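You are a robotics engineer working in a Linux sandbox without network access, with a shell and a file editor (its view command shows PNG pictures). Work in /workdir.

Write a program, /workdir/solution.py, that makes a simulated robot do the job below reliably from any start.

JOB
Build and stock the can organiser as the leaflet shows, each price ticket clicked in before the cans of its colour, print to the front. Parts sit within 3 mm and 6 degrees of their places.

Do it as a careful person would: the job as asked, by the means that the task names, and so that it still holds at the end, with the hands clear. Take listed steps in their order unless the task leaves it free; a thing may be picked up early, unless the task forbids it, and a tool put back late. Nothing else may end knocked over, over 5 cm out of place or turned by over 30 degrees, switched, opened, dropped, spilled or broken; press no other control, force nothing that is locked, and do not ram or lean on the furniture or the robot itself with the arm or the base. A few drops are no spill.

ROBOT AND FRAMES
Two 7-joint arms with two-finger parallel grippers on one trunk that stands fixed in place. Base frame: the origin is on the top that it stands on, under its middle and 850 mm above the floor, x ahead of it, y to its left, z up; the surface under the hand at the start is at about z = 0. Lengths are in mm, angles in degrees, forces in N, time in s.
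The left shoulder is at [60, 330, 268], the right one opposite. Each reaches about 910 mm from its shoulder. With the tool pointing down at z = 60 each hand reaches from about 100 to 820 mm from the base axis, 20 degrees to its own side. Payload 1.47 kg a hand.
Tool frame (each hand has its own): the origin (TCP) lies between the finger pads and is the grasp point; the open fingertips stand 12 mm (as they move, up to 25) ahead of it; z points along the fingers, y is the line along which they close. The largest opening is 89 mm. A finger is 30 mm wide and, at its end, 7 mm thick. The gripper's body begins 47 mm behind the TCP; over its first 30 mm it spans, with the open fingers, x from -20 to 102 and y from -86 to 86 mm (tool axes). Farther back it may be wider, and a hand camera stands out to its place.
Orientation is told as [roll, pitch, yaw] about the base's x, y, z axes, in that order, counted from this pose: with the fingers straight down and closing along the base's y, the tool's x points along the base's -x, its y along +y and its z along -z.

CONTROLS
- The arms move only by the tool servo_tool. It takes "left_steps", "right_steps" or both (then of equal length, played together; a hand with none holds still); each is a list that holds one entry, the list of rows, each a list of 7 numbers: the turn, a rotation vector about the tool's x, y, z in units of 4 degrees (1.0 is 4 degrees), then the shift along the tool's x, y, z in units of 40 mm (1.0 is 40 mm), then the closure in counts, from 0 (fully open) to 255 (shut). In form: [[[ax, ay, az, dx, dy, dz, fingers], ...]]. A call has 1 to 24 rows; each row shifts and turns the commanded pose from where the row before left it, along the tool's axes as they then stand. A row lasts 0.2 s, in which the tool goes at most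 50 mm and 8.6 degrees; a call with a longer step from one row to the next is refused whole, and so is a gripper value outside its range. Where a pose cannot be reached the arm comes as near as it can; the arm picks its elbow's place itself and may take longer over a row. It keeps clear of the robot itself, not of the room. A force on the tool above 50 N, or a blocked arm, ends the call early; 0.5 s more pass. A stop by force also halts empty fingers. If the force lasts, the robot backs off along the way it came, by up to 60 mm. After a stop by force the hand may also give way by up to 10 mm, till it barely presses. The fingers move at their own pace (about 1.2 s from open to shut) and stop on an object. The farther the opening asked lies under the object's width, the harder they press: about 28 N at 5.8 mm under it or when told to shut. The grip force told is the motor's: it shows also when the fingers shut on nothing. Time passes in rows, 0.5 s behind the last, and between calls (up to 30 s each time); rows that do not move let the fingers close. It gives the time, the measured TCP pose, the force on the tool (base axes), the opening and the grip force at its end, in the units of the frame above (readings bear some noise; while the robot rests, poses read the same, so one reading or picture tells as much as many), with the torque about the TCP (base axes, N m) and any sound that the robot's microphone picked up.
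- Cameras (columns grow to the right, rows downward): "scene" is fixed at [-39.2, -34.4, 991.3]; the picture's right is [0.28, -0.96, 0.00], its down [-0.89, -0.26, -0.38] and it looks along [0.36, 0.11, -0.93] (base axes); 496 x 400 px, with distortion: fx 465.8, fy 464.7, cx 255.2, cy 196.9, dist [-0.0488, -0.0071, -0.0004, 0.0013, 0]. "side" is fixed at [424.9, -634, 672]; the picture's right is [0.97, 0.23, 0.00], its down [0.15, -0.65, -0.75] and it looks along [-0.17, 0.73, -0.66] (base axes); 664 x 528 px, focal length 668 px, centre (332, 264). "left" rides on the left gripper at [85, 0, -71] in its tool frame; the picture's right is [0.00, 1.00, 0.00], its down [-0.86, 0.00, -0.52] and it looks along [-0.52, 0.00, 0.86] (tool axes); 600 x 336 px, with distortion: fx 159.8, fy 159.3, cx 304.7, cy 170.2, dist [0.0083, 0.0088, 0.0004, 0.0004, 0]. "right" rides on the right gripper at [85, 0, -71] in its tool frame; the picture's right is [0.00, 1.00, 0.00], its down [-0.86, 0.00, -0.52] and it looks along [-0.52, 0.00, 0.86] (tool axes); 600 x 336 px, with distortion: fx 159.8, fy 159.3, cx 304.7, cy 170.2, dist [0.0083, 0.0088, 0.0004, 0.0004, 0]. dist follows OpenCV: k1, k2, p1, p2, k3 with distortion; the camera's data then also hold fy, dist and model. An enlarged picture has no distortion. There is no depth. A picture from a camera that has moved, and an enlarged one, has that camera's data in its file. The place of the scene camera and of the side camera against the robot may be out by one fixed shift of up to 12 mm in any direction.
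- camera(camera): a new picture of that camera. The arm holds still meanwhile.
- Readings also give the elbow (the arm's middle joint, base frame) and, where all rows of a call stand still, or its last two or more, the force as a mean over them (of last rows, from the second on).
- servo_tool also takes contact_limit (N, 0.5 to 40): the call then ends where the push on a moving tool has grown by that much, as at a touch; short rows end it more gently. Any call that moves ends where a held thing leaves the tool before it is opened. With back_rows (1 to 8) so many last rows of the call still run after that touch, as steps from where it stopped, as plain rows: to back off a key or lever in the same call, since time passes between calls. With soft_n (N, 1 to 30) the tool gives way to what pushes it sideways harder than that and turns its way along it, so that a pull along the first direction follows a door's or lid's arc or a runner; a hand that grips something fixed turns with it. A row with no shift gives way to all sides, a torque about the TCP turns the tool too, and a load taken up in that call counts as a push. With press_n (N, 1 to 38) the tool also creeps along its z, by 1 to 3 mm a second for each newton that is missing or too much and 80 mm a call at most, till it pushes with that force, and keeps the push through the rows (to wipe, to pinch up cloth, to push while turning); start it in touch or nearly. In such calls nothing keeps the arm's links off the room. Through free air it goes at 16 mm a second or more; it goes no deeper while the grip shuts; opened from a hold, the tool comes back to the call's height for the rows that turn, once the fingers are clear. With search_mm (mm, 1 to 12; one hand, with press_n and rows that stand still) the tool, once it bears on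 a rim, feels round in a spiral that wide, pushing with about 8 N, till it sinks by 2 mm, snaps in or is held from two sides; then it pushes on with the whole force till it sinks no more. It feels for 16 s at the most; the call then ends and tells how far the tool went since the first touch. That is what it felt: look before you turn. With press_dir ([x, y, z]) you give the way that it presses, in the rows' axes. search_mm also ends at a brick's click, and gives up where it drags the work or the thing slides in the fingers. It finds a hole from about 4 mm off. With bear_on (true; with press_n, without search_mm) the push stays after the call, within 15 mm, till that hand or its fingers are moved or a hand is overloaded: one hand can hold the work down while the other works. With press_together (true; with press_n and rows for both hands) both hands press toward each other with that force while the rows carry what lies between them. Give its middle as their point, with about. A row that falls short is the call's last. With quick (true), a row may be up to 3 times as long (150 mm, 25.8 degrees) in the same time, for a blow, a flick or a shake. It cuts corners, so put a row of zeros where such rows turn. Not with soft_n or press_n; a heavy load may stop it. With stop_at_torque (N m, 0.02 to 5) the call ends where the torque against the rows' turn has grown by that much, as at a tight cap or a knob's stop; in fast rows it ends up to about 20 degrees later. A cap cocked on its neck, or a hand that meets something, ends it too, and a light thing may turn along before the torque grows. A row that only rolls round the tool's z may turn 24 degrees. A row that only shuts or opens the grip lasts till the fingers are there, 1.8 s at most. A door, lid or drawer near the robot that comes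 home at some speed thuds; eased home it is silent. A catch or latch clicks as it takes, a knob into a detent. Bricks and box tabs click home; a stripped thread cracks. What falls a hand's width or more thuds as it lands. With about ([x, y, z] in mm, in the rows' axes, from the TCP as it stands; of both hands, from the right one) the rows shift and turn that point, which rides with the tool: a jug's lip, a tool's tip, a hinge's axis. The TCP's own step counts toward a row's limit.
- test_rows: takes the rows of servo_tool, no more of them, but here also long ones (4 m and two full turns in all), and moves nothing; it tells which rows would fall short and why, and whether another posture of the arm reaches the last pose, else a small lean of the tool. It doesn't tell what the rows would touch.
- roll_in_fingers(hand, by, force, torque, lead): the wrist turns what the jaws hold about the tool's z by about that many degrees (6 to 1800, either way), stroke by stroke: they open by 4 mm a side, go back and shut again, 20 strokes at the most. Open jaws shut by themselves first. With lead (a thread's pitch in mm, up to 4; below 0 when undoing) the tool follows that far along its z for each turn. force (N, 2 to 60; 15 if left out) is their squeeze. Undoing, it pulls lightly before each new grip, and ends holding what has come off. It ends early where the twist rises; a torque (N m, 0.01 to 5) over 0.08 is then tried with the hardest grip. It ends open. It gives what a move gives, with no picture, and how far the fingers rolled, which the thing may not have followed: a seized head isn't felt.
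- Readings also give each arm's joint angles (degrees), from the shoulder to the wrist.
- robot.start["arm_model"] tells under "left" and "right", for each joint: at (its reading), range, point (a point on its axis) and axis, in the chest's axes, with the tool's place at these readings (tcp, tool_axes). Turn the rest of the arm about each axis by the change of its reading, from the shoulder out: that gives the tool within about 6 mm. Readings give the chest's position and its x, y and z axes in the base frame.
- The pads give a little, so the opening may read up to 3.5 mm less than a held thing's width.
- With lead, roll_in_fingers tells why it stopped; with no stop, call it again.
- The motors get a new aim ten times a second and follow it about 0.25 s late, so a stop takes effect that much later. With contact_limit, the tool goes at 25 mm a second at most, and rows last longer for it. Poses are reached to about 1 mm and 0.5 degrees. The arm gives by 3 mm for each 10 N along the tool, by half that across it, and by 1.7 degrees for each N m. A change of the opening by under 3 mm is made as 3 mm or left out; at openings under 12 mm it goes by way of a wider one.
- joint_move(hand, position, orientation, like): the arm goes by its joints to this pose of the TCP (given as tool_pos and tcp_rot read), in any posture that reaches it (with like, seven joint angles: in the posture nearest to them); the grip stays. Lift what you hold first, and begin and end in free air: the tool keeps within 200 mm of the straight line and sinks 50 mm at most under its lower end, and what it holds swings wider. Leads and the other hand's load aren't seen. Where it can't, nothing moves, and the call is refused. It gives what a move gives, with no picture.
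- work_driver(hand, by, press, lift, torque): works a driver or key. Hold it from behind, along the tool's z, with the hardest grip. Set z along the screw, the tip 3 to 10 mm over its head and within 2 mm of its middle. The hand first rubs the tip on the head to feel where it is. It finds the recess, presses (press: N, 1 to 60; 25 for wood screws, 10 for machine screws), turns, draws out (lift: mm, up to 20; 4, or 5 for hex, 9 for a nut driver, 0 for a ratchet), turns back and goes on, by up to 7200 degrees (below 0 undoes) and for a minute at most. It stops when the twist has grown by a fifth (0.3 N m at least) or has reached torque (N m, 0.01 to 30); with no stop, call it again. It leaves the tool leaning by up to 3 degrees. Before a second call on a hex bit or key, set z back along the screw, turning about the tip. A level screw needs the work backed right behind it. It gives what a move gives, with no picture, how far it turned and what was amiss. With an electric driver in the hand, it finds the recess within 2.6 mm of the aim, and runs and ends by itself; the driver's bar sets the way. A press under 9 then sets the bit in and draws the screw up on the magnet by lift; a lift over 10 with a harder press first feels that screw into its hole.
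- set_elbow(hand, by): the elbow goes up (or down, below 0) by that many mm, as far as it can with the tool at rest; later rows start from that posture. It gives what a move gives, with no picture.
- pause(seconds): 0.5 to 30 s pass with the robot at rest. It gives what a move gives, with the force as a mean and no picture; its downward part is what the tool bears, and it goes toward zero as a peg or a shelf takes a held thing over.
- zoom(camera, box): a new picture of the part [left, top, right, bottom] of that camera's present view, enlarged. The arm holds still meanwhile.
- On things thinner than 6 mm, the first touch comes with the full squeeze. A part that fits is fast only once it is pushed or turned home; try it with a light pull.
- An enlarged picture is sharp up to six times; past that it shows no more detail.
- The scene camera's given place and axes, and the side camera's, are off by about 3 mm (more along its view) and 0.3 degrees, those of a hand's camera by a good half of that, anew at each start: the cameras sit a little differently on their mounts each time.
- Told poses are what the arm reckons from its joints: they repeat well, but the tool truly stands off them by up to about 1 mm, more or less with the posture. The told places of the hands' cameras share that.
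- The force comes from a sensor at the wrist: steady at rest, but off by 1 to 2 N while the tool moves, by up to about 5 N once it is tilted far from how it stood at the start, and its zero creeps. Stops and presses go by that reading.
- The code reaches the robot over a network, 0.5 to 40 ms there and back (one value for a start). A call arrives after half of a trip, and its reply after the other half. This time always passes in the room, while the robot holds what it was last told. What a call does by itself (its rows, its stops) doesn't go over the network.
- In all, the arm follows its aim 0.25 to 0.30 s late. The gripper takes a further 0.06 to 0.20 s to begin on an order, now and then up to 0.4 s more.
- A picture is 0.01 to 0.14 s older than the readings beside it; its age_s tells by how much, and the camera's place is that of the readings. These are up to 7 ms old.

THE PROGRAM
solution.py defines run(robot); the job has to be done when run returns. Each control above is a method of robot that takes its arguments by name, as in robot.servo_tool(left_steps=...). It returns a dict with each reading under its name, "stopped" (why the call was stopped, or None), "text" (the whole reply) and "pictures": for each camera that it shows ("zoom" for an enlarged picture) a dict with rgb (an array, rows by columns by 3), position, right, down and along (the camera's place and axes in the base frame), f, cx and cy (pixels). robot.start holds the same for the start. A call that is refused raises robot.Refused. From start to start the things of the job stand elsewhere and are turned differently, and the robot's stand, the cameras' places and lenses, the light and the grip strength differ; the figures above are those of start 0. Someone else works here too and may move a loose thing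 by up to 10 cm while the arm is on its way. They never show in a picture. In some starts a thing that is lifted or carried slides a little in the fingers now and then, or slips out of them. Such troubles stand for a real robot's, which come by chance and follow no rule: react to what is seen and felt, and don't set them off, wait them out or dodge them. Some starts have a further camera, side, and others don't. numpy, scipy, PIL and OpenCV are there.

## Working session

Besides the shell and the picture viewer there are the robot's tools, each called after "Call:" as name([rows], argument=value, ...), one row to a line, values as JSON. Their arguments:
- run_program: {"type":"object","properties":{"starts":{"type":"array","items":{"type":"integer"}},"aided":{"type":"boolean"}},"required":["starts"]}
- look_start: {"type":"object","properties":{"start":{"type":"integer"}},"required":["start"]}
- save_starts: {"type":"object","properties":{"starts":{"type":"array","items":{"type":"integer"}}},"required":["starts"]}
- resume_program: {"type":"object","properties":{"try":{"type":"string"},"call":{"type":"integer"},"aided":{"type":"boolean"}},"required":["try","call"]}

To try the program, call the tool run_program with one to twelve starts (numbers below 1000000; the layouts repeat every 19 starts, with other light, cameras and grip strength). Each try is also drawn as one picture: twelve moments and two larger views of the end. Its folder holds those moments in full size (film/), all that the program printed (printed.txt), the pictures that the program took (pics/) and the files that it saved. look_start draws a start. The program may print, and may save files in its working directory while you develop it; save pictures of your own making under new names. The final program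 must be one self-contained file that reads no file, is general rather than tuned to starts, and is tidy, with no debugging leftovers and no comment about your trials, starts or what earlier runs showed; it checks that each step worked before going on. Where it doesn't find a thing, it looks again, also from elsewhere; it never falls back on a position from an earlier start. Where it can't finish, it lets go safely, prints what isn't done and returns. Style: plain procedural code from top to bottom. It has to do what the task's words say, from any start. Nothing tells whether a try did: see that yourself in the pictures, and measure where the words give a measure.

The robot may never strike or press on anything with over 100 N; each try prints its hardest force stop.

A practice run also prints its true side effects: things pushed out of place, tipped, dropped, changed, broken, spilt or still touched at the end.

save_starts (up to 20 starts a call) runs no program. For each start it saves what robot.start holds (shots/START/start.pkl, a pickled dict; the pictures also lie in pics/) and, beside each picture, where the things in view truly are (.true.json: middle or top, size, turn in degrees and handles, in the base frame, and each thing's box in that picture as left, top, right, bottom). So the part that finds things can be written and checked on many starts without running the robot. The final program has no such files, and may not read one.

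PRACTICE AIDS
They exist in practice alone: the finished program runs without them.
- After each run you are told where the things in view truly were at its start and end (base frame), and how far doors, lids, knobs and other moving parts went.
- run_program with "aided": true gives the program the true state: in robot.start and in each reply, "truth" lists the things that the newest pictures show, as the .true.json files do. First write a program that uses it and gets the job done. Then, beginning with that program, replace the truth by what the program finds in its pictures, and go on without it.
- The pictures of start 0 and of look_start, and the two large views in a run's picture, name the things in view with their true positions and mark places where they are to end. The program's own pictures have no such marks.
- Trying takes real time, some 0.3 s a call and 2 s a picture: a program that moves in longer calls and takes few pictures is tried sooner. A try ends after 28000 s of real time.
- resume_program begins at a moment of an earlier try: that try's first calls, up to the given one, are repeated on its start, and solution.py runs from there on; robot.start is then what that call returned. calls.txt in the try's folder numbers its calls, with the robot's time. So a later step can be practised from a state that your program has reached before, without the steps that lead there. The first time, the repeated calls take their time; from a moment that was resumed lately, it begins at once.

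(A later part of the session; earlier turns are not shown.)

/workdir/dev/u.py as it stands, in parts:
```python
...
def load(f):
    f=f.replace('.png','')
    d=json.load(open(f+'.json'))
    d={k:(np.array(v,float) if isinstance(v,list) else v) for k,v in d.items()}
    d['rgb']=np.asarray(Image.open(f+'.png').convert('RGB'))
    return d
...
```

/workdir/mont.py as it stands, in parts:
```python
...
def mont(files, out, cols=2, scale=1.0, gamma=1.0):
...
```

```bash
cd /workdir && cat runs/003_start0/solution.py | tail -50; cat runs/004_start0/solution.py | tail -30; df -h . | tail -1; cat mont.py
```

```text
        out.append([*map(float,np.degrees(rv)/n/4),*map(float,Ri.T@(p1-p)/n/40),g])
    return out
def go(robot,h,p1,r1,g=0,step=45,turn=8,**kw):
    p,R=pose(h); R1=rpy(r1) if np.shape(r1)==(3,) else r1
    rows=rows_to(p,R,np.array(p1,float),R1,g,step,turn)
    for i in range(0,len(rows),24):
        t=time.time()
        r=upd(robot.servo_tool(**{h+'_steps':[rows[i:i+24]]},**kw))
        print(h,p1,r1 if np.shape(r1)==(3,) else '','->',r[h+'_tool_pos'],r[h+'_tcp_rot'],r[h+'_joint angles'],'F',r[h+'_contact_force'],'gap',r[h+'_finger_gap'],r[h+'_finger_force'],r['stopped'],'t',r['t'],'real %.1f'%(time.time()-t),list(r['pictures']))
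        if r['stopped']: break
    return r
def proj(pic,P):
    d=np.atleast_2d(P)-pic['position']
    z=d@pic['along']
    return np.c_[d@pic['right']/z*pic['f']+pic['cx'], d@pic['down']/z*pic.get('fy',pic['f'])+pic['cy']]
def zoom_at(robot,cam,pic,P,half):
    u,v=proj(pic,P)[0]
    H,W=pic['rgb'].shape[:2]
    hw=half; hh=half*H/W
    u=np.clip(u,hw,W-hw); v=np.clip(v,hh,H-hh)
    t=time.time()
    r=robot.zoom(camera=cam,box=[int(u-hw),int(v-hh),int(u+hw),int(v+hh)])
    print('zoom',cam,r['text'],r['pictures']['zoom']['rgb'].shape,'real %.1f'%(time.time()-t))
    return r['pictures']['zoom']
def run(robot):
    upd(robot.start)
    print(os.getcwd(), os.listdir('.'))
    r=go(robot,'right',[330,40,240],[0,0,0]); print(r['text'])
    r=go(robot,'right',[345,57,170],[0,25,0])
    pic=robot.camera(camera='right')['pictures']['right']
    zoom_at(robot,'right',pic,[287,57,18],150)
    for P in ([230,10,18],[230,100,18],[335,10,18],[335,100,18]):
        zoom_at(robot,'right',pic,P,60)
    r=go(robot,'right',[345,57,240],[0,0,0])
    r=go(robot,'right',[250,-150,200],[0,0,0])
    pic=robot.camera(camera='right')['pictures']['right']
    zoom_at(robot,'right',pic,[205,-135,30],50)
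    r=go(robot,'left',[380,200,200],[0,0,80])
    r=go(robot,'left',[350,150,130],[0,0,90])
    pic=robot.camera(camera='left')['pictures']['left']
    zoom_at(robot,'left',pic,[355,223,40],90)
    for cam in ('side','scene'):
        pic=robot.camera(camera=cam)['pictures'][cam]
        zoom_at(robot,cam,pic,[350,130,200],90)
        zoom_at(robot,cam,pic,[220,-150,260],90)
    p,R=pose('left')
    for tgt,ori in (([205,307,70],[0,0,90]),([205,235,70],[0,0,90]),([205,307,70],[0,0,-90])):
        rows=rows_to(p,R,np.array([tgt[0],tgt[1],200.]),rpy(ori),0,200,60)+rows_to(np.array([tgt[0],tgt[1],200.]),rpy(ori),np.array(tgt,float),rpy(ori),0)
        t=time.time()
        r=robot.test_rows(left_steps=[rows]); print(tgt,ori,len(rows),r,time.time()-t)
    hw=half; hh=half*H/W
    u=np.clip(u,hw,W-hw); v=np.clip(v,hh,H-hh)
    t=time.time()
    r=robot.zoom(camera=cam,box=[int(u-hw),int(v-hh),int(u+hw),int(v+hh)])
    print('zoom',cam,r['text'],r['pictures']['zoom']['rgb'].shape,'real %.1f'%(time.time()-t))
    return r['pictures']['zoom']
def jm(robot,h,p,R,like=None):
    o=Rot.from_matrix(R@R0.T).as_euler('xyz',degrees=True)
    t=time.time()
    kw={} if like is None else {'like':like}
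    try:
        r=upd(robot.joint_move(hand=h,position=list(map(float,p)),orientation=list(map(float,o)),**kw))
        print('jm',h,p,o,'->',r[h+'_tool_pos'],r[h+'_tcp_rot'],r[h+'_joint angles'],r['stopped'],r['t'],'real %.1f'%(time.time()-t))
    except robot.Refused as e: print('refused',e)
def run(robot):
    upd(robot.start)
    go(robot,'right',[350,-70,230],[0,0,0])
    R=Rot.from_euler('x',-59,degrees=True).as_matrix()@rpy([0,0,-90])
    jm(robot,'left',[350,170,215],R)
    for yaw,g in ((0,0),(-90,0),(-90,120),(-90,255),(-180,255)):
        p,Rr=pose('right')
        go(robot,'right',[350,-70,230],[0,0,yaw],g)
        upd(robot.servo_tool(right_steps=[[[0,0,0,0,0,0,g]]]))
        pic=robot.camera(camera='left')['pictures']['left']
        print(S['right_tool_pos'],S['right_tcp_rot'],S['right_finger_gap'],S['right_finger_force'])
        zoom_at(robot,'left',pic,[350,-70,330],130)
        zoom_at(robot,'left',pic,[350,-70,265],65)
    for g in (200,150,100,50,20,60,110,160,210,230,240):
        r=upd(robot.servo_tool(right_steps=[[[0,0,0,0,0,0,g]]]))
        print(g,S['right_finger_gap'],S['right_finger_force'],S['t'])
/dev/vda        252G  5.5G   76G   7% /
import sys
from PIL import Image
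def mont(files, out, cols=2, scale=1.0, gamma=1.0):
    import numpy as np
    ims=[Image.open(f).convert('RGB') if isinstance(f,str) else Image.fromarray(f) for f in files]
    ims=[i.resize((int(i.width*scale),int(i.height*scale)),Image.LANCZOS) for i in ims]
    w=max(i.width for i in ims);h=max(i.height for i in ims)
    rows=(len(ims)+cols-1)//cols
    M=Image.new('RGB',(w*cols,h*rows))
    for k,i in enumerate(ims): M.paste(i,((k%cols)*w,(k//cols)*h))
    if gamma!=1.0:
        M=Image.fromarray((255*(np.asarray(M)/255.)**gamma).astype('uint8'))
    M.save(out)
if __name__=='__main__':
    mont(sys.argv[5:], sys.argv[1], int(sys.argv[2]), float(sys.argv[3]), float(sys.argv[4]))
```

```bash
cd /workdir && python3 - <<'E'
import pickle, numpy as np
from PIL import Image
from mont import mont
ims=[]
for s in (2,5,7,8,10,11):
    st=pickle.load(open(f'shots/{s}/start.pkl','rb'))
    ims.append(st['pictures']['scene']['rgb'][:220])
mont(ims,'v/a.png',2,1.6,0.8)
E
ls runs | sed -n 1,40p | while read r; do echo $r $(ls runs/$r/pics 2>/dev/null | wc -l); done | head -12
```

```text
002_start0 0
003_start0 0
004_start0 0
005_start0 0
006_start0 0
007_start0 0
008_start4 0
009_start0 0
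009_start12 0
009_start18 0
009_start4 0
010_start12 0
```

View /workdir/v/a.png

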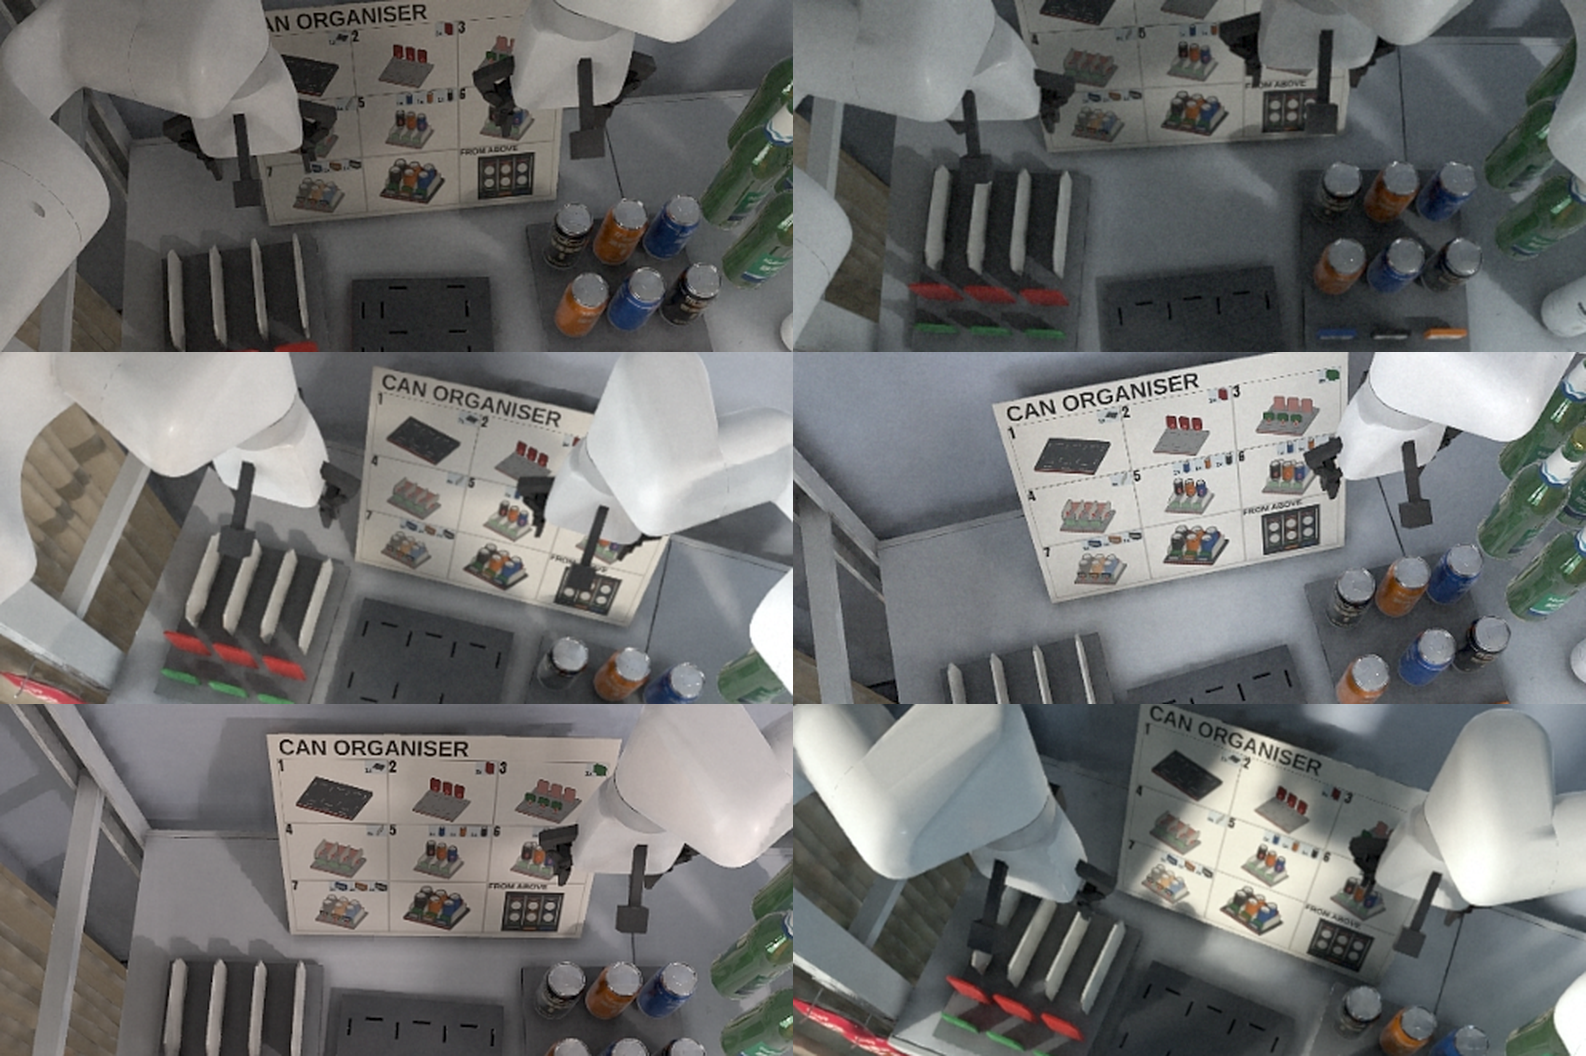

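Call:
run_program(starts=[403,404,405,406,407,409,410,70001,250007,913313])

```text
start 403: the program ran to its end; ended at 712 s after 530 calls; force stops 0; side effects: none; picture: runs/047_start403/film.png
truly, at the start (base frame, mm): organiser base middle [259.0, 265.0, 9.0], turned -88.0 degrees; lane divider middle [355.0, 591.0, 39.0], turned 0.0 degrees; lane divider middle [355.0, 535.0, 39.0], turned 0.0 degrees; lane divider middle [355.0, 479.0, 39.0], turned 0.0 degrees; lane divider middle [355.0, 423.0, 39.0], turned 0.0 degrees; low stop middle [205.0, 579.0, 31.0], turned -90.0 degrees; low stop middle [205.0, 507.0, 31.0], turned -90.0 degrees; low stop middle [205.0, 435.0, 31.0], turned -90.0 degrees; tall stop middle [250.0, 579.0, 49.0], turned -90.0 degrees; tall stop middle [250.0, 507.0, 49.0], turned -90.0 degrees; tall stop middle [250.0, 435.0, 49.0], turned -90.0 degrees; stout can middle [280.0, -79.0, 72.0], turned 0.0 degrees; stout can middle [364.0, 76.0, 72.0], turned -8.0 degrees; pale ale can middle [280.0, 65.0, 72.0], turned 25.0 degrees; pale ale can middle [380.0, -7.0, 72.0], turned 0.0 degrees; pilsner can middle [280.0, -7.0, 72.0], turned 50.0 degrees
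truly, at the end (base frame, mm): organiser base middle [351.0, 264.0, 9.0], turned -88.0 degrees; lane divider middle [361.0, 165.0, 41.0], turned 2.0 degrees; lane divider middle [360.0, 231.0, 41.0], turned 1.0 degrees; lane divider middle [358.0, 297.0, 41.0], turned 2.0 degrees; lane divider middle [356.0, 363.0, 41.0], turned 2.0 degrees; low stop middle [299.0, 197.0, 33.0], turned -88.0 degrees; low stop middle [297.0, 262.0, 33.0], turned -88.0 degrees; low stop middle [295.0, 328.0, 33.0], turned -88.0 degrees; tall stop middle [413.0, 265.0, 51.0], turned -88.0 degrees; tall stop middle [415.0, 199.0, 51.0], turned -88.0 degrees; tall stop middle [411.0, 331.0, 51.0], turned -88.0 degrees; stout can middle [381.0, 331.0, 74.0], turned 2.0 degrees; stout can middle [326.0, 329.0, 74.0], turned 0.0 degrees; pale ale can middle [328.0, 263.0, 74.0], turned 2.0 degrees; pale ale can middle [383.0, 264.0, 74.0], turned 3.0 degrees; pilsner can middle [329.0, 197.0, 74.0], turned 2.0 degrees
The organiser is built and stocked.

start 404: the program ran to its end; ended at 693 s after 508 calls; force stops 0; side effects: none; picture: runs/047_start404/film.png
truly, at the start (base frame, mm): organiser base middle [240.0, 96.0, 9.0], turned -84.0 degrees; lane divider middle [409.0, 444.0, 39.0], turned -3.0 degrees; lane divider middle [406.0, 388.0, 39.0], turned -3.0 degrees; lane divider middle [403.0, 332.0, 39.0], turned -3.0 degrees; lane divider middle [400.0, 276.0, 39.0], turned -3.0 degrees; low stop middle [259.0, 440.0, 31.0], turned -93.0 degrees; low stop middle [255.0, 368.0, 31.0], turned -93.0 degrees; low stop middle [251.0, 296.0, 31.0], turned -93.0 degrees; tall stop middle [304.0, 438.0, 49.0], turned -93.0 degrees; tall stop middle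 [300.0, 366.0, 49.0], turned -93.0 degrees; tall stop middle [296.0, 294.0, 49.0], turned -93.0 degrees; stout can middle [330.0, -229.0, 72.0], turned 0.0 degrees; stout can middle [430.0, -85.0, 72.0], turned -25.0 degrees; pale ale can middle [330.0, -85.0, 72.0], turned 25.0 degrees; pale ale can middle [430.0, -157.0, 72.0], turned 0.0 degrees; pilsner can middle [330.0, -157.0, 72.0], turned 50.0 degrees
truly, at the end (base frame, mm): organiser base middle [240.0, 96.0, 9.0], turned -84.0 degrees; lane divider middle [259.0, -1.0, 41.0], turned -174.0 degrees; lane divider middle [252.0, 64.0, 41.0], turned -174.0 degrees; lane divider middle [245.0, 130.0, 41.0], turned -174.0 degrees; lane divider middle [238.0, 196.0, 41.0], turned 6.0 degrees; low stop middle [194.0, 25.0, 33.0], turned -84.0 degrees; low stop middle [187.0, 91.0, 33.0], turned -84.0 degrees; low stop middle [180.0, 156.0, 33.0], turned -84.0 degrees; tall stop middle [302.0, 103.0, 51.0], turned -84.0 degrees; tall stop middle [309.0, 36.0, 51.0], turned -84.0 degrees; tall stop middle [295.0, 168.0, 51.0], turned -84.0 degrees; stout can middle [266.0, 165.0, 74.0], turned 6.0 degrees; stout can middle [210.0, 160.0, 74.0], turned 6.0 degrees; pale ale can middle [218.0, 94.0, 74.0], turned 6.0 degrees; pale ale can middle [272.0, 100.0, 74.0], turned 4.0 degrees; pilsner can middle [224.0, 28.0, 74.0], turned 6.0 degrees
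The organiser is built and stocked.

start 405: the program ran to its end; ended at 643 s after 487 calls; force stops 0; side effects: none; picture: runs/047_start405/film.png
truly, at the start (base frame, mm): organiser base middle [330.0, 260.0, 9.0], turned -94.0 degrees; lane divider middle [416.0, 600.0, 39.0], turned -3.0 degrees; lane divider middle [413.0, 544.0, 39.0], turned -3.0 degrees; lane divider middle [410.0, 488.0, 39.0], turned -3.0 degrees; lane divider middle [407.0, 432.0, 39.0], turned -3.0 degrees; low stop middle [266.0, 596.0, 31.0], turned -93.0 degrees; low stop middle [262.0, 524.0, 31.0], turned -93.0 degrees; low stop middle [258.0, 452.0, 31.0], turned -93.0 degrees; tall stop middle [311.0, 594.0, 49.0], turned -93.0 degrees; tall stop middle [307.0, 522.0, 49.0], turned -93.0 degrees; tall stop middle [303.0, 450.0, 49.0], turned -93.0 degrees; stout can middle [329.0, -74.0, 72.0], turned 3.0 degrees; stout can middle [420.0, 76.0, 72.0], turned -22.0 degrees; pale ale can middle [320.0, 70.0, 72.0], turned 28.0 degrees; pale ale can middle [424.0, 4.0, 72.0], turned 3.0 degrees; pilsner can middle [324.0, -2.0, 72.0], turned 53.0 degrees
truly, at the end (base frame, mm): organiser base middle [330.0, 260.0, 9.0], turned -94.0 degrees; lane divider middle [331.0, 160.0, 41.0], turned -4.0 degrees; lane divider middle [336.0, 226.0, 41.0], turned 176.0 degrees; lane divider middle [341.0, 292.0, 41.0], turned -4.0 degrees; lane divider middle [345.0, 358.0, 41.0], turned -4.0 degrees; low stop middle [271.0, 198.0, 33.0], turned -94.0 degrees; low stop middle [276.0, 264.0, 33.0], turned -94.0 degrees; low stop middle [281.0, 329.0, 33.0], turned -94.0 degrees; tall stop middle [392.0, 255.0, 51.0], turned -94.0 degrees; tall stop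 middle [387.0, 190.0, 51.0], turned -94.0 degrees; tall stop middle [396.0, 321.0, 51.0], turned -94.0 degrees; stout can middle [366.0, 324.0, 74.0], turned -3.0 degrees; stout can middle [312.0, 327.0, 74.0], turned -4.0 degrees; pale ale can middle [307.0, 261.0, 74.0], turned -4.0 degrees; pale ale can middle [362.0, 258.0, 74.0], turned -5.0 degrees; pilsner can middle [301.0, 196.0, 74.0], turned -5.0 degrees
The organiser is built and stocked.

start 406: the program ran to its end; ended at 645 s after 475 calls; force stops 0; side effects: none; picture: runs/047_start406/film.png
truly, at the start (base frame, mm): organiser base middle [316.0, 103.0, 9.0], turned -87.0 degrees; lane divider middle [358.0, 447.0, 39.0], turned 2.0 degrees; lane divider middle [360.0, 391.0, 39.0], turned 2.0 degrees; lane divider middle [362.0, 335.0, 39.0], turned 2.0 degrees; lane divider middle [365.0, 279.0, 39.0], turned 2.0 degrees; low stop middle [208.0, 429.0, 31.0], turned -88.0 degrees; low stop middle [211.0, 357.0, 31.0], turned -88.0 degrees; low stop middle [214.0, 285.0, 31.0], turned -88.0 degrees; tall stop middle [253.0, 431.0, 49.0], turned -88.0 degrees; tall stop middle [256.0, 359.0, 49.0], turned -88.0 degrees; tall stop middle [259.0, 287.0, 49.0], turned -88.0 degrees; stout can middle [280.0, -229.0, 72.0], turned 0.0 degrees; stout can middle [370.0, -77.0, 72.0], turned 81.0 degrees; pale ale can middle [272.0, -69.0, 72.0], turned -31.0 degrees; pale ale can middle [380.0, -157.0, 72.0], turned 0.0 degrees; pilsner can middle [280.0, -157.0, 72.0], turned 50.0 degrees
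truly, at the end (base frame, mm): organiser base middle [316.0, 103.0, 9.0], turned -87.0 degrees; lane divider middle [328.0, 5.0, 41.0], turned -177.0 degrees; lane divider middle [326.0, 70.0, 41.0], turned 3.0 degrees; lane divider middle [322.0, 136.0, 41.0], turned -177.0 degrees; lane divider middle [319.0, 202.0, 41.0], turned 3.0 degrees; low stop middle [265.0, 35.0, 33.0], turned 93.0 degrees; low stop middle [262.0, 101.0, 33.0], turned -87.0 degrees; low stop middle [259.0, 167.0, 33.0], turned -87.0 degrees; tall stop middle [378.0, 106.0, 51.0], turned -87.0 degrees; tall stop middle [381.0, 40.0, 51.0], turned -87.0 degrees; tall stop middle [374.0, 172.0, 51.0], turned -87.0 degrees; stout can middle [345.0, 170.0, 74.0], turned 9.0 degrees; stout can middle [290.0, 167.0, 74.0], turned 3.0 degrees; pale ale can middle [292.0, 101.0, 74.0], turned 3.0 degrees; pale ale can middle [348.0, 105.0, 74.0], turned 2.0 degrees; pilsner can middle [296.0, 36.0, 74.0], turned 3.0 degrees
The organiser is built and stocked.

start 407: the program ran to its end; ended at 703 s after 519 calls; force stops 0; side effects: none; picture: runs/047_start407/film.png
truly, at the start (base frame, mm): organiser base middle [256.0, 259.0, 9.0], turned -87.0 degrees; lane divider middle [355.0, 591.0, 39.0], turned 0.0 degrees; lane divider middle [355.0, 535.0, 39.0], turned 0.0 degrees; lane divider middle [355.0, 479.0, 39.0], turned 0.0 degrees; lane divider middle [355.0, 423.0, 39.0], turned 0.0 degrees; low stop middle [205.0, 579.0, 31.0], turned -90.0 degrees; low stop middle [205.0, 507.0, 31.0], turned -90.0 degrees; low stop middle [205.0, 435.0, 31.0], turned -90.0 degrees; tall stop middle [250.0, 579.0, 49.0], turned -90.0 degrees; tall stop middle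 [250.0, 507.0, 49.0], turned -90.0 degrees; tall stop middle [250.0, 435.0, 49.0], turned -90.0 degrees; stout can middle [280.0, -79.0, 72.0], turned 0.0 degrees; stout can middle [380.0, 65.0, 72.0], turned -25.0 degrees; pale ale can middle [267.0, 82.0, 72.0], turned -157.0 degrees; pale ale can middle [380.0, -7.0, 72.0], turned 0.0 degrees; pilsner can middle [280.0, -7.0, 72.0], turned 50.0 degrees
truly, at the end (base frame, mm): organiser base middle [344.0, 259.0, 9.0], turned -88.0 degrees; lane divider middle [356.0, 160.0, 41.0], turned -178.0 degrees; lane divider middle [354.0, 226.0, 41.0], turned -178.0 degrees; lane divider middle [351.0, 292.0, 41.0], turned -178.0 degrees; lane divider middle [348.0, 358.0, 41.0], turned 3.0 degrees; low stop middle [293.0, 191.0, 33.0], turned -88.0 degrees; low stop middle [290.0, 256.0, 33.0], turned -88.0 degrees; low stop middle [288.0, 322.0, 33.0], turned -88.0 degrees; tall stop middle [406.0, 261.0, 51.0], turned -88.0 degrees; tall stop middle [409.0, 196.0, 51.0], turned -88.0 degrees; tall stop middle [403.0, 327.0, 51.0], turned -88.0 degrees; stout can middle [373.0, 326.0, 74.0], turned 1.0 degrees; stout can middle [318.0, 324.0, 74.0], turned 5.0 degrees; pale ale can middle [320.0, 259.0, 74.0], turned 0.0 degrees; pale ale can middle [377.0, 260.0, 74.0], turned 1.0 degrees; pilsner can middle [324.0, 192.0, 74.0], turned 0.0 degrees
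The organiser is built and stocked.

start 409: the program ran to its end; ended at 635 s after 481 calls; force stops 0; side effects: none; picture: runs/047_start409/film.png
truly, at the start (base frame, mm): organiser base middle [292.0, 208.0, 9.0], turned -93.0 degrees; lane divider middle [355.0, 541.0, 39.0], turned 0.0 degrees; lane divider middle [355.0, 485.0, 39.0], turned 0.0 degrees; lane divider middle [355.0, 429.0, 39.0], turned 0.0 degrees; lane divider middle [355.0, 373.0, 39.0], turned 0.0 degrees; low stop middle [205.0, 529.0, 31.0], turned -90.0 degrees; low stop middle [205.0, 457.0, 31.0], turned -90.0 degrees; low stop middle [205.0, 385.0, 31.0], turned -90.0 degrees; tall stop middle [250.0, 529.0, 49.0], turned -90.0 degrees; tall stop middle [250.0, 457.0, 49.0], turned -90.0 degrees; tall stop middle [250.0, 385.0, 49.0], turned -90.0 degrees; stout can middle [292.0, -123.0, 72.0], turned 2.0 degrees; stout can middle [387.0, 25.0, 72.0], turned -23.0 degrees; pale ale can middle [287.0, 21.0, 72.0], turned 27.0 degrees; pale ale can middle [389.0, -47.0, 72.0], turned 2.0 degrees; pilsner can middle [290.0, -51.0, 72.0], turned 52.0 degrees
truly, at the end (base frame, mm): organiser base middle [312.0, 208.0, 9.0], turned -93.0 degrees; lane divider middle [315.0, 108.0, 41.0], turned -3.0 degrees; lane divider middle [318.0, 175.0, 41.0], turned 177.0 degrees; lane divider middle [321.0, 240.0, 41.0], turned 178.0 degrees; lane divider middle [324.0, 306.0, 41.0], turned -2.0 degrees; low stop middle [255.0, 144.0, 33.0], turned -93.0 degrees; low stop middle [258.0, 210.0, 33.0], turned 87.0 degrees; low stop middle [261.0, 276.0, 33.0], turned -93.0 degrees; tall stop middle [374.0, 205.0, 51.0], turned -92.0 degrees; tall stop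 middle [371.0, 139.0, 51.0], turned -93.0 degrees; tall stop middle [377.0, 271.0, 51.0], turned -93.0 degrees; stout can middle [346.0, 272.0, 74.0], turned -2.0 degrees; stout can middle [293.0, 275.0, 74.0], turned -4.0 degrees; pale ale can middle [288.0, 208.0, 74.0], turned -3.0 degrees; pale ale can middle [345.0, 207.0, 74.0], turned -3.0 degrees; pilsner can middle [286.0, 142.0, 74.0], turned -2.0 degrees
The organiser is built and stocked.

start 410: the program ran to its end; ended at 621 s after 457 calls; force stops 0; side effects: none; picture: runs/047_start410/film.png
truly, at the start (base frame, mm): organiser base middle [326.0, 107.0, 9.0], turned -93.0 degrees; lane divider middle [390.0, 439.0, 39.0], turned -1.0 degrees; lane divider middle [389.0, 383.0, 39.0], turned -1.0 degrees; lane divider middle [388.0, 327.0, 39.0], turned -1.0 degrees; lane divider middle [386.0, 271.0, 39.0], turned -1.0 degrees; low stop middle [240.0, 431.0, 31.0], turned -91.0 degrees; low stop middle [238.0, 359.0, 31.0], turned -91.0 degrees; low stop middle [237.0, 287.0, 31.0], turned -91.0 degrees; tall stop middle [285.0, 430.0, 49.0], turned -91.0 degrees; tall stop middle [283.0, 358.0, 49.0], turned -91.0 degrees; tall stop middle [282.0, 286.0, 49.0], turned -91.0 degrees; stout can middle [330.0, -226.0, 72.0], turned -1.0 degrees; stout can middle [434.0, -85.0, 72.0], turned -26.0 degrees; pale ale can middle [334.0, -82.0, 72.0], turned 24.0 degrees; pale ale can middle [432.0, -157.0, 72.0], turned -1.0 degrees; pilsner can middle [332.0, -154.0, 72.0], turned 49.0 degrees
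truly, at the end (base frame, mm): organiser base middle [326.0, 107.0, 9.0], turned -93.0 degrees; lane divider middle [329.0, 8.0, 41.0], turned 177.0 degrees; lane divider middle [333.0, 74.0, 41.0], turned 177.0 degrees; lane divider middle [337.0, 139.0, 41.0], turned 177.0 degrees; lane divider middle [341.0, 205.0, 41.0], turned -3.0 degrees; low stop middle [269.0, 44.0, 33.0], turned 86.0 degrees; low stop middle [273.0, 111.0, 33.0], turned -94.0 degrees; low stop middle [276.0, 176.0, 33.0], turned -93.0 degrees; tall stop middle [389.0, 103.0, 51.0], turned -93.0 degrees; tall stop middle [384.0, 37.0, 51.0], turned -93.0 degrees; tall stop middle [393.0, 169.0, 51.0], turned -93.0 degrees; stout can middle [363.0, 170.0, 74.0], turned -2.0 degrees; stout can middle [306.0, 174.0, 74.0], turned -2.0 degrees; pale ale can middle [304.0, 107.0, 74.0], turned -3.0 degrees; pale ale can middle [359.0, 105.0, 74.0], turned -5.0 degrees; pilsner can middle [300.0, 42.0, 74.0], turned -6.0 degrees
The organiser is built and stocked.

start 70001: the program ran to its end; ended at 699 s after 511 calls; force stops 0; side effects: none; picture: runs/047_start70001/film.png
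truly, at the start (base frame, mm): organiser base middle [240.0, 96.0, 9.0], turned -84.0 degrees; lane divider middle [409.0, 444.0, 39.0], turned -3.0 degrees; lane divider middle [406.0, 388.0, 39.0], turned -3.0 degrees; lane divider middle [403.0, 332.0, 39.0], turned -3.0 degrees; lane divider middle [400.0, 276.0, 39.0], turned -3.0 degrees; low stop middle [259.0, 440.0, 31.0], turned -93.0 degrees; low stop middle [255.0, 368.0, 31.0], turned -93.0 degrees; low stop middle [251.0, 296.0, 31.0], turned -93.0 degrees; tall stop middle [304.0, 438.0, 49.0], turned -93.0 degrees; tall stop middle [300.0, 366.0, 49.0], turned -93.0 degrees; tall stop middle [296.0, 294.0, 49.0], turned -93.0 degrees; stout can middle [330.0, -229.0, 72.0], turned 0.0 degrees; stout can middle [430.0, -85.0, 72.0], turned -25.0 degrees; pale ale can middle [330.0, -85.0, 72.0], turned 25.0 degrees; pale ale can middle [430.0, -157.0, 72.0], turned 0.0 degrees; pilsner can middle [330.0, -157.0, 72.0], turned 50.0 degrees
truly, at the end (base frame, mm): organiser base middle [241.0, 94.0, 9.0], turned -83.0 degrees; lane divider middle [261.0, -3.0, 41.0], turned -173.0 degrees; lane divider middle [254.0, 62.0, 41.0], turned -173.0 degrees; lane divider middle [246.0, 128.0, 41.0], turned -173.0 degrees; lane divider middle [238.0, 193.0, 41.0], turned 7.0 degrees; low stop middle [196.0, 22.0, 33.0], turned -83.0 degrees; low stop middle [188.0, 88.0, 33.0], turned -84.0 degrees; low stop middle [180.0, 154.0, 33.0], turned -83.0 degrees; tall stop middle [303.0, 102.0, 51.0], turned -83.0 degrees; tall stop middle [311.0, 36.0, 51.0], turned -83.0 degrees; tall stop middle [295.0, 166.0, 51.0], turned -83.0 degrees; stout can middle [266.0, 162.0, 74.0], turned 8.0 degrees; stout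 can middle [211.0, 156.0, 74.0], turned 6.0 degrees; pale ale can middle [218.0, 91.0, 74.0], turned 8.0 degrees; pale ale can middle [273.0, 97.0, 74.0], turned 7.0 degrees; pilsner can middle [226.0, 25.0, 74.0], turned 8.0 degrees
The organiser is built and stocked.

start 250007: the program ran to its end; ended at 716 s after 518 calls; force stops 0; side effects: none; picture: runs/047_start250007/film.png
truly, at the start (base frame, mm): organiser base middle [240.0, 96.0, 9.0], turned -84.0 degrees; lane divider middle [409.0, 444.0, 39.0], turned -3.0 degrees; lane divider middle [406.0, 388.0, 39.0], turned -3.0 degrees; lane divider middle [403.0, 332.0, 39.0], turned -3.0 degrees; lane divider middle [400.0, 276.0, 39.0], turned -3.0 degrees; low stop middle [259.0, 440.0, 31.0], turned -93.0 degrees; low stop middle [255.0, 368.0, 31.0], turned -93.0 degrees; low stop middle [251.0, 296.0, 31.0], turned -93.0 degrees; tall stop middle [304.0, 438.0, 49.0], turned -93.0 degrees; tall stop middle [300.0, 366.0, 49.0], turned -93.0 degrees; tall stop middle [296.0, 294.0, 49.0], turned -93.0 degrees; stout can middle [330.0, -229.0, 72.0], turned 0.0 degrees; stout can middle [430.0, -85.0, 72.0], turned -25.0 degrees; pale ale can middle [330.0, -85.0, 72.0], turned 25.0 degrees; pale ale can middle [430.0, -157.0, 72.0], turned 0.0 degrees; pilsner can middle [330.0, -157.0, 72.0], turned 50.0 degrees
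truly, at the end (base frame, mm): organiser base middle [240.0, 96.0, 9.0], turned -84.0 degrees; lane divider middle [259.0, -2.0, 41.0], turned -174.0 degrees; lane divider middle [252.0, 64.0, 41.0], turned -174.0 degrees; lane divider middle [245.0, 129.0, 41.0], turned -174.0 degrees; lane divider middle [238.0, 195.0, 41.0], turned 6.0 degrees; low stop middle [194.0, 24.0, 33.0], turned -84.0 degrees; low stop middle [187.0, 91.0, 33.0], turned -84.0 degrees; low stop middle [180.0, 156.0, 33.0], turned -84.0 degrees; tall stop middle [302.0, 102.0, 51.0], turned -84.0 degrees; tall stop middle [309.0, 36.0, 51.0], turned -84.0 degrees; tall stop middle [295.0, 168.0, 51.0], turned -84.0 degrees; stout can middle [265.0, 164.0, 74.0], turned 5.0 degrees; stout can middle [211.0, 159.0, 74.0], turned 6.0 degrees; pale ale can middle [218.0, 94.0, 74.0], turned 6.0 degrees; pale ale can middle [272.0, 99.0, 74.0], turned 6.0 degrees; pilsner can middle [225.0, 27.0, 74.0], turned 8.0 degrees
The organiser is built and stocked.

start 913313: the program ran to its end; ended at 699 s after 486 calls; force stops 0; side effects: none; picture: runs/047_start913313/film.png
truly, at the start (base frame, mm): organiser base middle [252.0, 72.0, 9.0], turned 175.0 degrees; lane divider middle [354.0, 394.0, 39.0], turned 3.0 degrees; lane divider middle [357.0, 338.0, 39.0], turned 3.0 degrees; lane divider middle [360.0, 282.0, 39.0], turned 3.0 degrees; lane divider middle [363.0, 226.0, 39.0], turned 3.0 degrees; low stop middle [205.0, 375.0, 31.0], turned -87.0 degrees; low stop middle [209.0, 303.0, 31.0], turned -87.0 degrees; low stop middle [212.0, 231.0, 31.0], turned -87.0 degrees; tall stop middle [250.0, 377.0, 49.0], turned -87.0 degrees; tall stop middle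 [253.0, 305.0, 49.0], turned -87.0 degrees; tall stop middle [257.0, 233.0, 49.0], turned -87.0 degrees; stout can middle [280.0, -279.0, 72.0], turned 0.0 degrees; stout can middle [380.0, -135.0, 72.0], turned -25.0 degrees; pale ale can middle [280.0, -135.0, 72.0], turned 25.0 degrees; pale ale can middle [380.0, -207.0, 72.0], turned 0.0 degrees; pilsner can middle [280.0, -207.0, 72.0], turned 50.0 degrees
truly, at the end (base frame, mm): organiser base middle [252.0, 72.0, 9.0], turned 175.0 degrees; lane divider middle [153.0, 72.0, 41.0], turned -95.0 degrees; lane divider middle [219.0, 67.0, 41.0], turned -95.0 degrees; lane divider middle [285.0, 61.0, 41.0], turned 85.0 degrees; lane divider middle [351.0, 56.0, 41.0], turned 85.0 degrees; low stop middle [191.0, 132.0, 33.0], turned -5.0 degrees; low stop middle [257.0, 126.0, 33.0], turned 175.0 degrees; low stop middle [322.0, 121.0, 33.0], turned 176.0 degrees; tall stop middle [247.0, 11.0, 51.0], turned -4.0 degrees; tall stop middle [181.0, 16.0, 51.0], turned -5.0 degrees; tall stop middle [313.0, 5.0, 51.0], turned 175.0 degrees; stout can middle [315.0, 35.0, 74.0], turned -96.0 degrees; stout can middle [320.0, 90.0, 74.0], turned -93.0 degrees; pale ale can middle [254.0, 95.0, 74.0], turned -97.0 degrees; pale ale can middle [249.0, 41.0, 74.0], turned -93.0 degrees; pilsner can middle [187.0, 102.0, 74.0], turned -94.0 degrees
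The organiser is built and stocked.
```

```bash
cd /workdir && cat dev/end.py; cat dev/v_end.py
```

```text
# stdin lines: start | base x y yaw | 4 dividers, 3 low, 3 tall, 5 cans as x y pairs
import sys,numpy as np
from scipy.optimize import least_squares
P={'d':[(8,y) for y in(-99,-33,33,99)],'l':[(-54,y) for y in(-66,0,66)],'t':[(62,y) for y in(-66,0,66)],
   's':[(31.5,66),(-23.6,66)],'a':[(31.5,0),(-23.6,0)],'p':[(31.5,-66),(-23.6,-66)]}
K='ddddllltttssaap'
for line in sys.stdin:
    if not line.strip(): continue
    n,b,r=line.split('|'); b=np.array(b.split(),float); r=np.array(r.split(),float).reshape(-1,2)
    def err(p):
        c,s=np.cos(np.radians(p[2])),np.sin(np.radians(p[2])); q=(r-p[:2])@np.array([[c,-s],[s,c]])
        return np.array([min((x-np.array(t) for t in P[k]),key=np.linalg.norm) for x,k in zip(q,K)])
    p=least_squares(lambda p:np.r_[err(p)[:7].ravel(),p[:2]-b[:2]],[b[0],b[1],b[2]+90]).x
    e=err(p); d=np.hypot(*e.T)
    print(n,'div/low max %.1f'%d[:7].max(),'tall',d[7:10].round(1),'cans',d[10:].round(1),e[10:].round(1).tolist())
# usage: v_end.py NNN start:x:y:yaw ...  -> v/a.png  (last close-up of each ticket seat, last overview; true seats outlined)
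import sys,glob,json,numpy as np
from PIL import Image,ImageDraw
W,H=330,190; rows=[]
for a in sys.argv[2:]:
    s,x,y,yaw=a.split(':'); th=np.radians(float(yaw)+90); R=np.array([[np.cos(th),-np.sin(th),0],[np.sin(th),np.cos(th),0],[0,0,1]]); o=np.array([float(x),float(y),18])
    P=[(f,json.load(open(f[:-3]+'json'))) for f in sorted(glob.glob(f'/workdir/runs/{sys.argv[1]}_start{s}/pics/*zoom.png'),key=lambda f:int(f.split('/')[-1].split('_')[0]))]
    def proj(c,p):
        q=(np.atleast_2d(p)@R.T+o-c['position'])@np.array([c['right'],c['down'],c['along']]).T
        return q[:,:2]/q[:,2:]*c['f']+(c['cx'],c['cy']),q
    row=[]
    for t in [(-80,66,15),(-80,0,15),(-80,-66,15),(0,0,55)]:
        best=None
        for f,c in P[-45:]:
            uv,q=proj(c,t); w,h=Image.open(f).size; span=w/c['f']*q[0,2]; off=np.hypot(*(uv[0]-(w/2,h/2)))/c['f']*q[0,2]
            if q[0,2]>0 and off<(20 if t[0] else 110) and (span<300 if t[0] else span>380): best=(f,c)
        if not best: row.append(Image.new('RGB',(W,H))); continue
        f,c=best; im=Image.open(f).convert('RGB'); im=Image.fromarray((255*(np.asarray(im)/255.)**0.7).astype('uint8')); d=ImageDraw.Draw(im)
        for yy in (66,0,-66):
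            d.polygon([tuple(p) for p in proj(c,[(-80+i*3.7,yy+j*23.9,30) for i,j in((1,1),(1,-1),(-1,-1),(-1,1))])[0]],outline='yellow')
            for xx in (31.5,-23.6) if not t[0] else ():
                d.polygon([tuple(p) for p in proj(c,[(xx+24*np.cos(k),yy+24*np.sin(k),111) for k in np.linspace(0,6.28,30)])[0]],outline='lime')
        im.thumbnail((W,H),Image.LANCZOS); ImageDraw.Draw(im).text((2,2),s+' '+f.split('/')[-1][:3],fill='red'); row.append(im)
    rows.append(row)
M=Image.new('RGB',(4*W,H*len(rows)))
for i,r in enumerate(rows):
    for j,im in enumerate(r): M.paste(im,(j*W,i*H))
M.save('/workdir/v/a.png')
```

```bash
cd /workdir && python3 dev/end.py <<'E'
403|351 264 -88|361 165 360 231 358 297 356 363 299 197 297 262 295 328 413 265 415 199 411 331 381 331 326 329 328 263 383 264 329 197
404|240 96 -84|259 -1 252 64 245 130 238 196 194 25 187 91 180 156 302 103 309 36 295 168 266 165 210 160 218 94 272 100 224 28
405|330 260 -94|331 160 336 226 341 292 345 358 271 198 276 264 281 329 392 255 387 190 396 321 366 324 312 327 307 261 362 258 301 196
406|316 103 -87|328 5 326 70 322 136 319 202 265 35 262 101 259 167 378 106 381 40 374 172 345 170 290 167 292 101 348 105 296 36
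407|344 259 -88|356 160 354 226 351 292 348 358 293 191 290 256 288 322 406 261 409 196 403 327 373 326 318 324 320 259 377 260 324 192
409|312 208 -93|315 108 318 175 321 240 324 306 255 144 258 210 261 276 374 205 371 139 377 271 346 272 293 275 288 208 345 207 286 142
410|326 107 -93|329 8 333 74 337 139 341 205 269 44 273 111 276 176 389 103 384 37 393 169 363 170 306 174 304 107 359 105 300 42
70001|241 94 -83|261 -3 254 62 246 128 238 193 196 22 188 88 180 154 303 102 311 36 295 166 266 162 211 156 218 91 273 97 226 25
250007|240 96 -84|259 -2 252 64 245 129 238 195 194 24 187 91 180 156 302 102 309 36 295 168 265 164 211 159 218 94 272 99 225 27
913313|252 72 175|153 72 219 67 285 61 351 56 191 132 257 126 322 121 247 11 181 16 313 5 315 35 320 90 254 95 249 41 187 102
E
python3 dev/v_end.py 047 409:312:208:-93 410:326:107:-93 70001:241:94:-83 250007:240:96:-84 913313:252:72:175 && cp v/a.png v/b.png
python3 dev/v_end.py 047 403:351:264:-88 404:240:96:-84 405:330:260:-94 406:316:103:-87 407:344:259:-88
grep -il -E "thud|left the tool|slip" runs/047_*/calls.txt runs/047_*/printed.txt; head -5 runs/047_start403/calls.txt; cat runs/047_start403/printed.txt
```

```text
403 div/low max 0.7 tall [0.5 0.6 0.5] cans [0.6 0.5 0.7 0.9 0.2] [[0.4, 0.3], [0.5, -0.2], [0.7, -0.2], [0.6, -0.7], [-0.1, -0.2]]
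404 div/low max 0.4 tall [0.2 1.3 0.6] cans [1.2 0.5 0.9 0.3 0.2] [[1.1, -0.4], [-0.0, 0.5], [0.9, 0.1], [0.2, 0.3], [-0.1, -0.2]]
405 div/low max 0.5 tall [0.2 0.7 0.7] cans [0.8 0.7 0.6 0.8 0.9] [[-0.4, 0.7], [0.7, -0.2], [0.5, -0.4], [0.5, 0.6], [-0.8, 0.4]]
406 div/low max 0.8 tall [0.2 0.3 0.9] cans [0.8 1.2 1.1 0.8 0.8] [[0.6, -0.5], [0.6, -1.0], [-0.3, -1.0], [0.7, 0.5], [0.8, -0.1]]
407 div/low max 0.6 tall [0.3 0.8 0.5] cans [0.1 0.4 1.5 1.3 0.7] [[-0.0, 0.1], [0.1, 0.4], [-0.6, 1.3], [1.3, -0.0], [0.7, 0.2]]
409 div/low max 0.7 tall [0.4 0.3 0.4] cans [0.2 1.9 0.7 2.  1.1] [[-0.2, -0.2], [1.8, 0.4], [-0.1, -0.7], [1.8, 0.9], [0.9, -0.7]]
410 div/low max 0.8 tall [0.5 0.9 0.5] cans [1.4 1.1 1.7 0.9 0.9] [[1.0, -1.0], [-1.0, -0.4], [0.9, -1.4], [0.8, -0.1], [0.8, -0.5]]
70001 div/low max 0.7 tall [0.6 0.2 1.1] cans [1.6 1.1 0.4 0.8 0.8] [[0.6, -1.5], [0.4, -1.0], [-0.2, -0.4], [-0.0, -0.8], [-0.0, -0.8]]
250007 div/low max 0.9 tall [0.4 0.7 0.3] cans [0.8 0.9 1.1 0.2 1.2] [[-0.0, -0.8], [0.9, -0.1], [1.0, 0.5], [0.1, -0.1], [0.9, -0.8]]
913313 div/low max 0.7 tall [0.7 0.7 0.2] cans [0.8 0.4 0.8 0.9 1.8] [[0.5, -0.6], [0.4, -0.1], [0.7, -0.3], [-0.1, -0.9], [-0.8, -1.6]]
1 1.0 s servo_tool
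2 2.0 s pause
3 2.0 s zoom
4 3.4 s pause
5 3.5 s zoom
The organiser is built and stocked.
```

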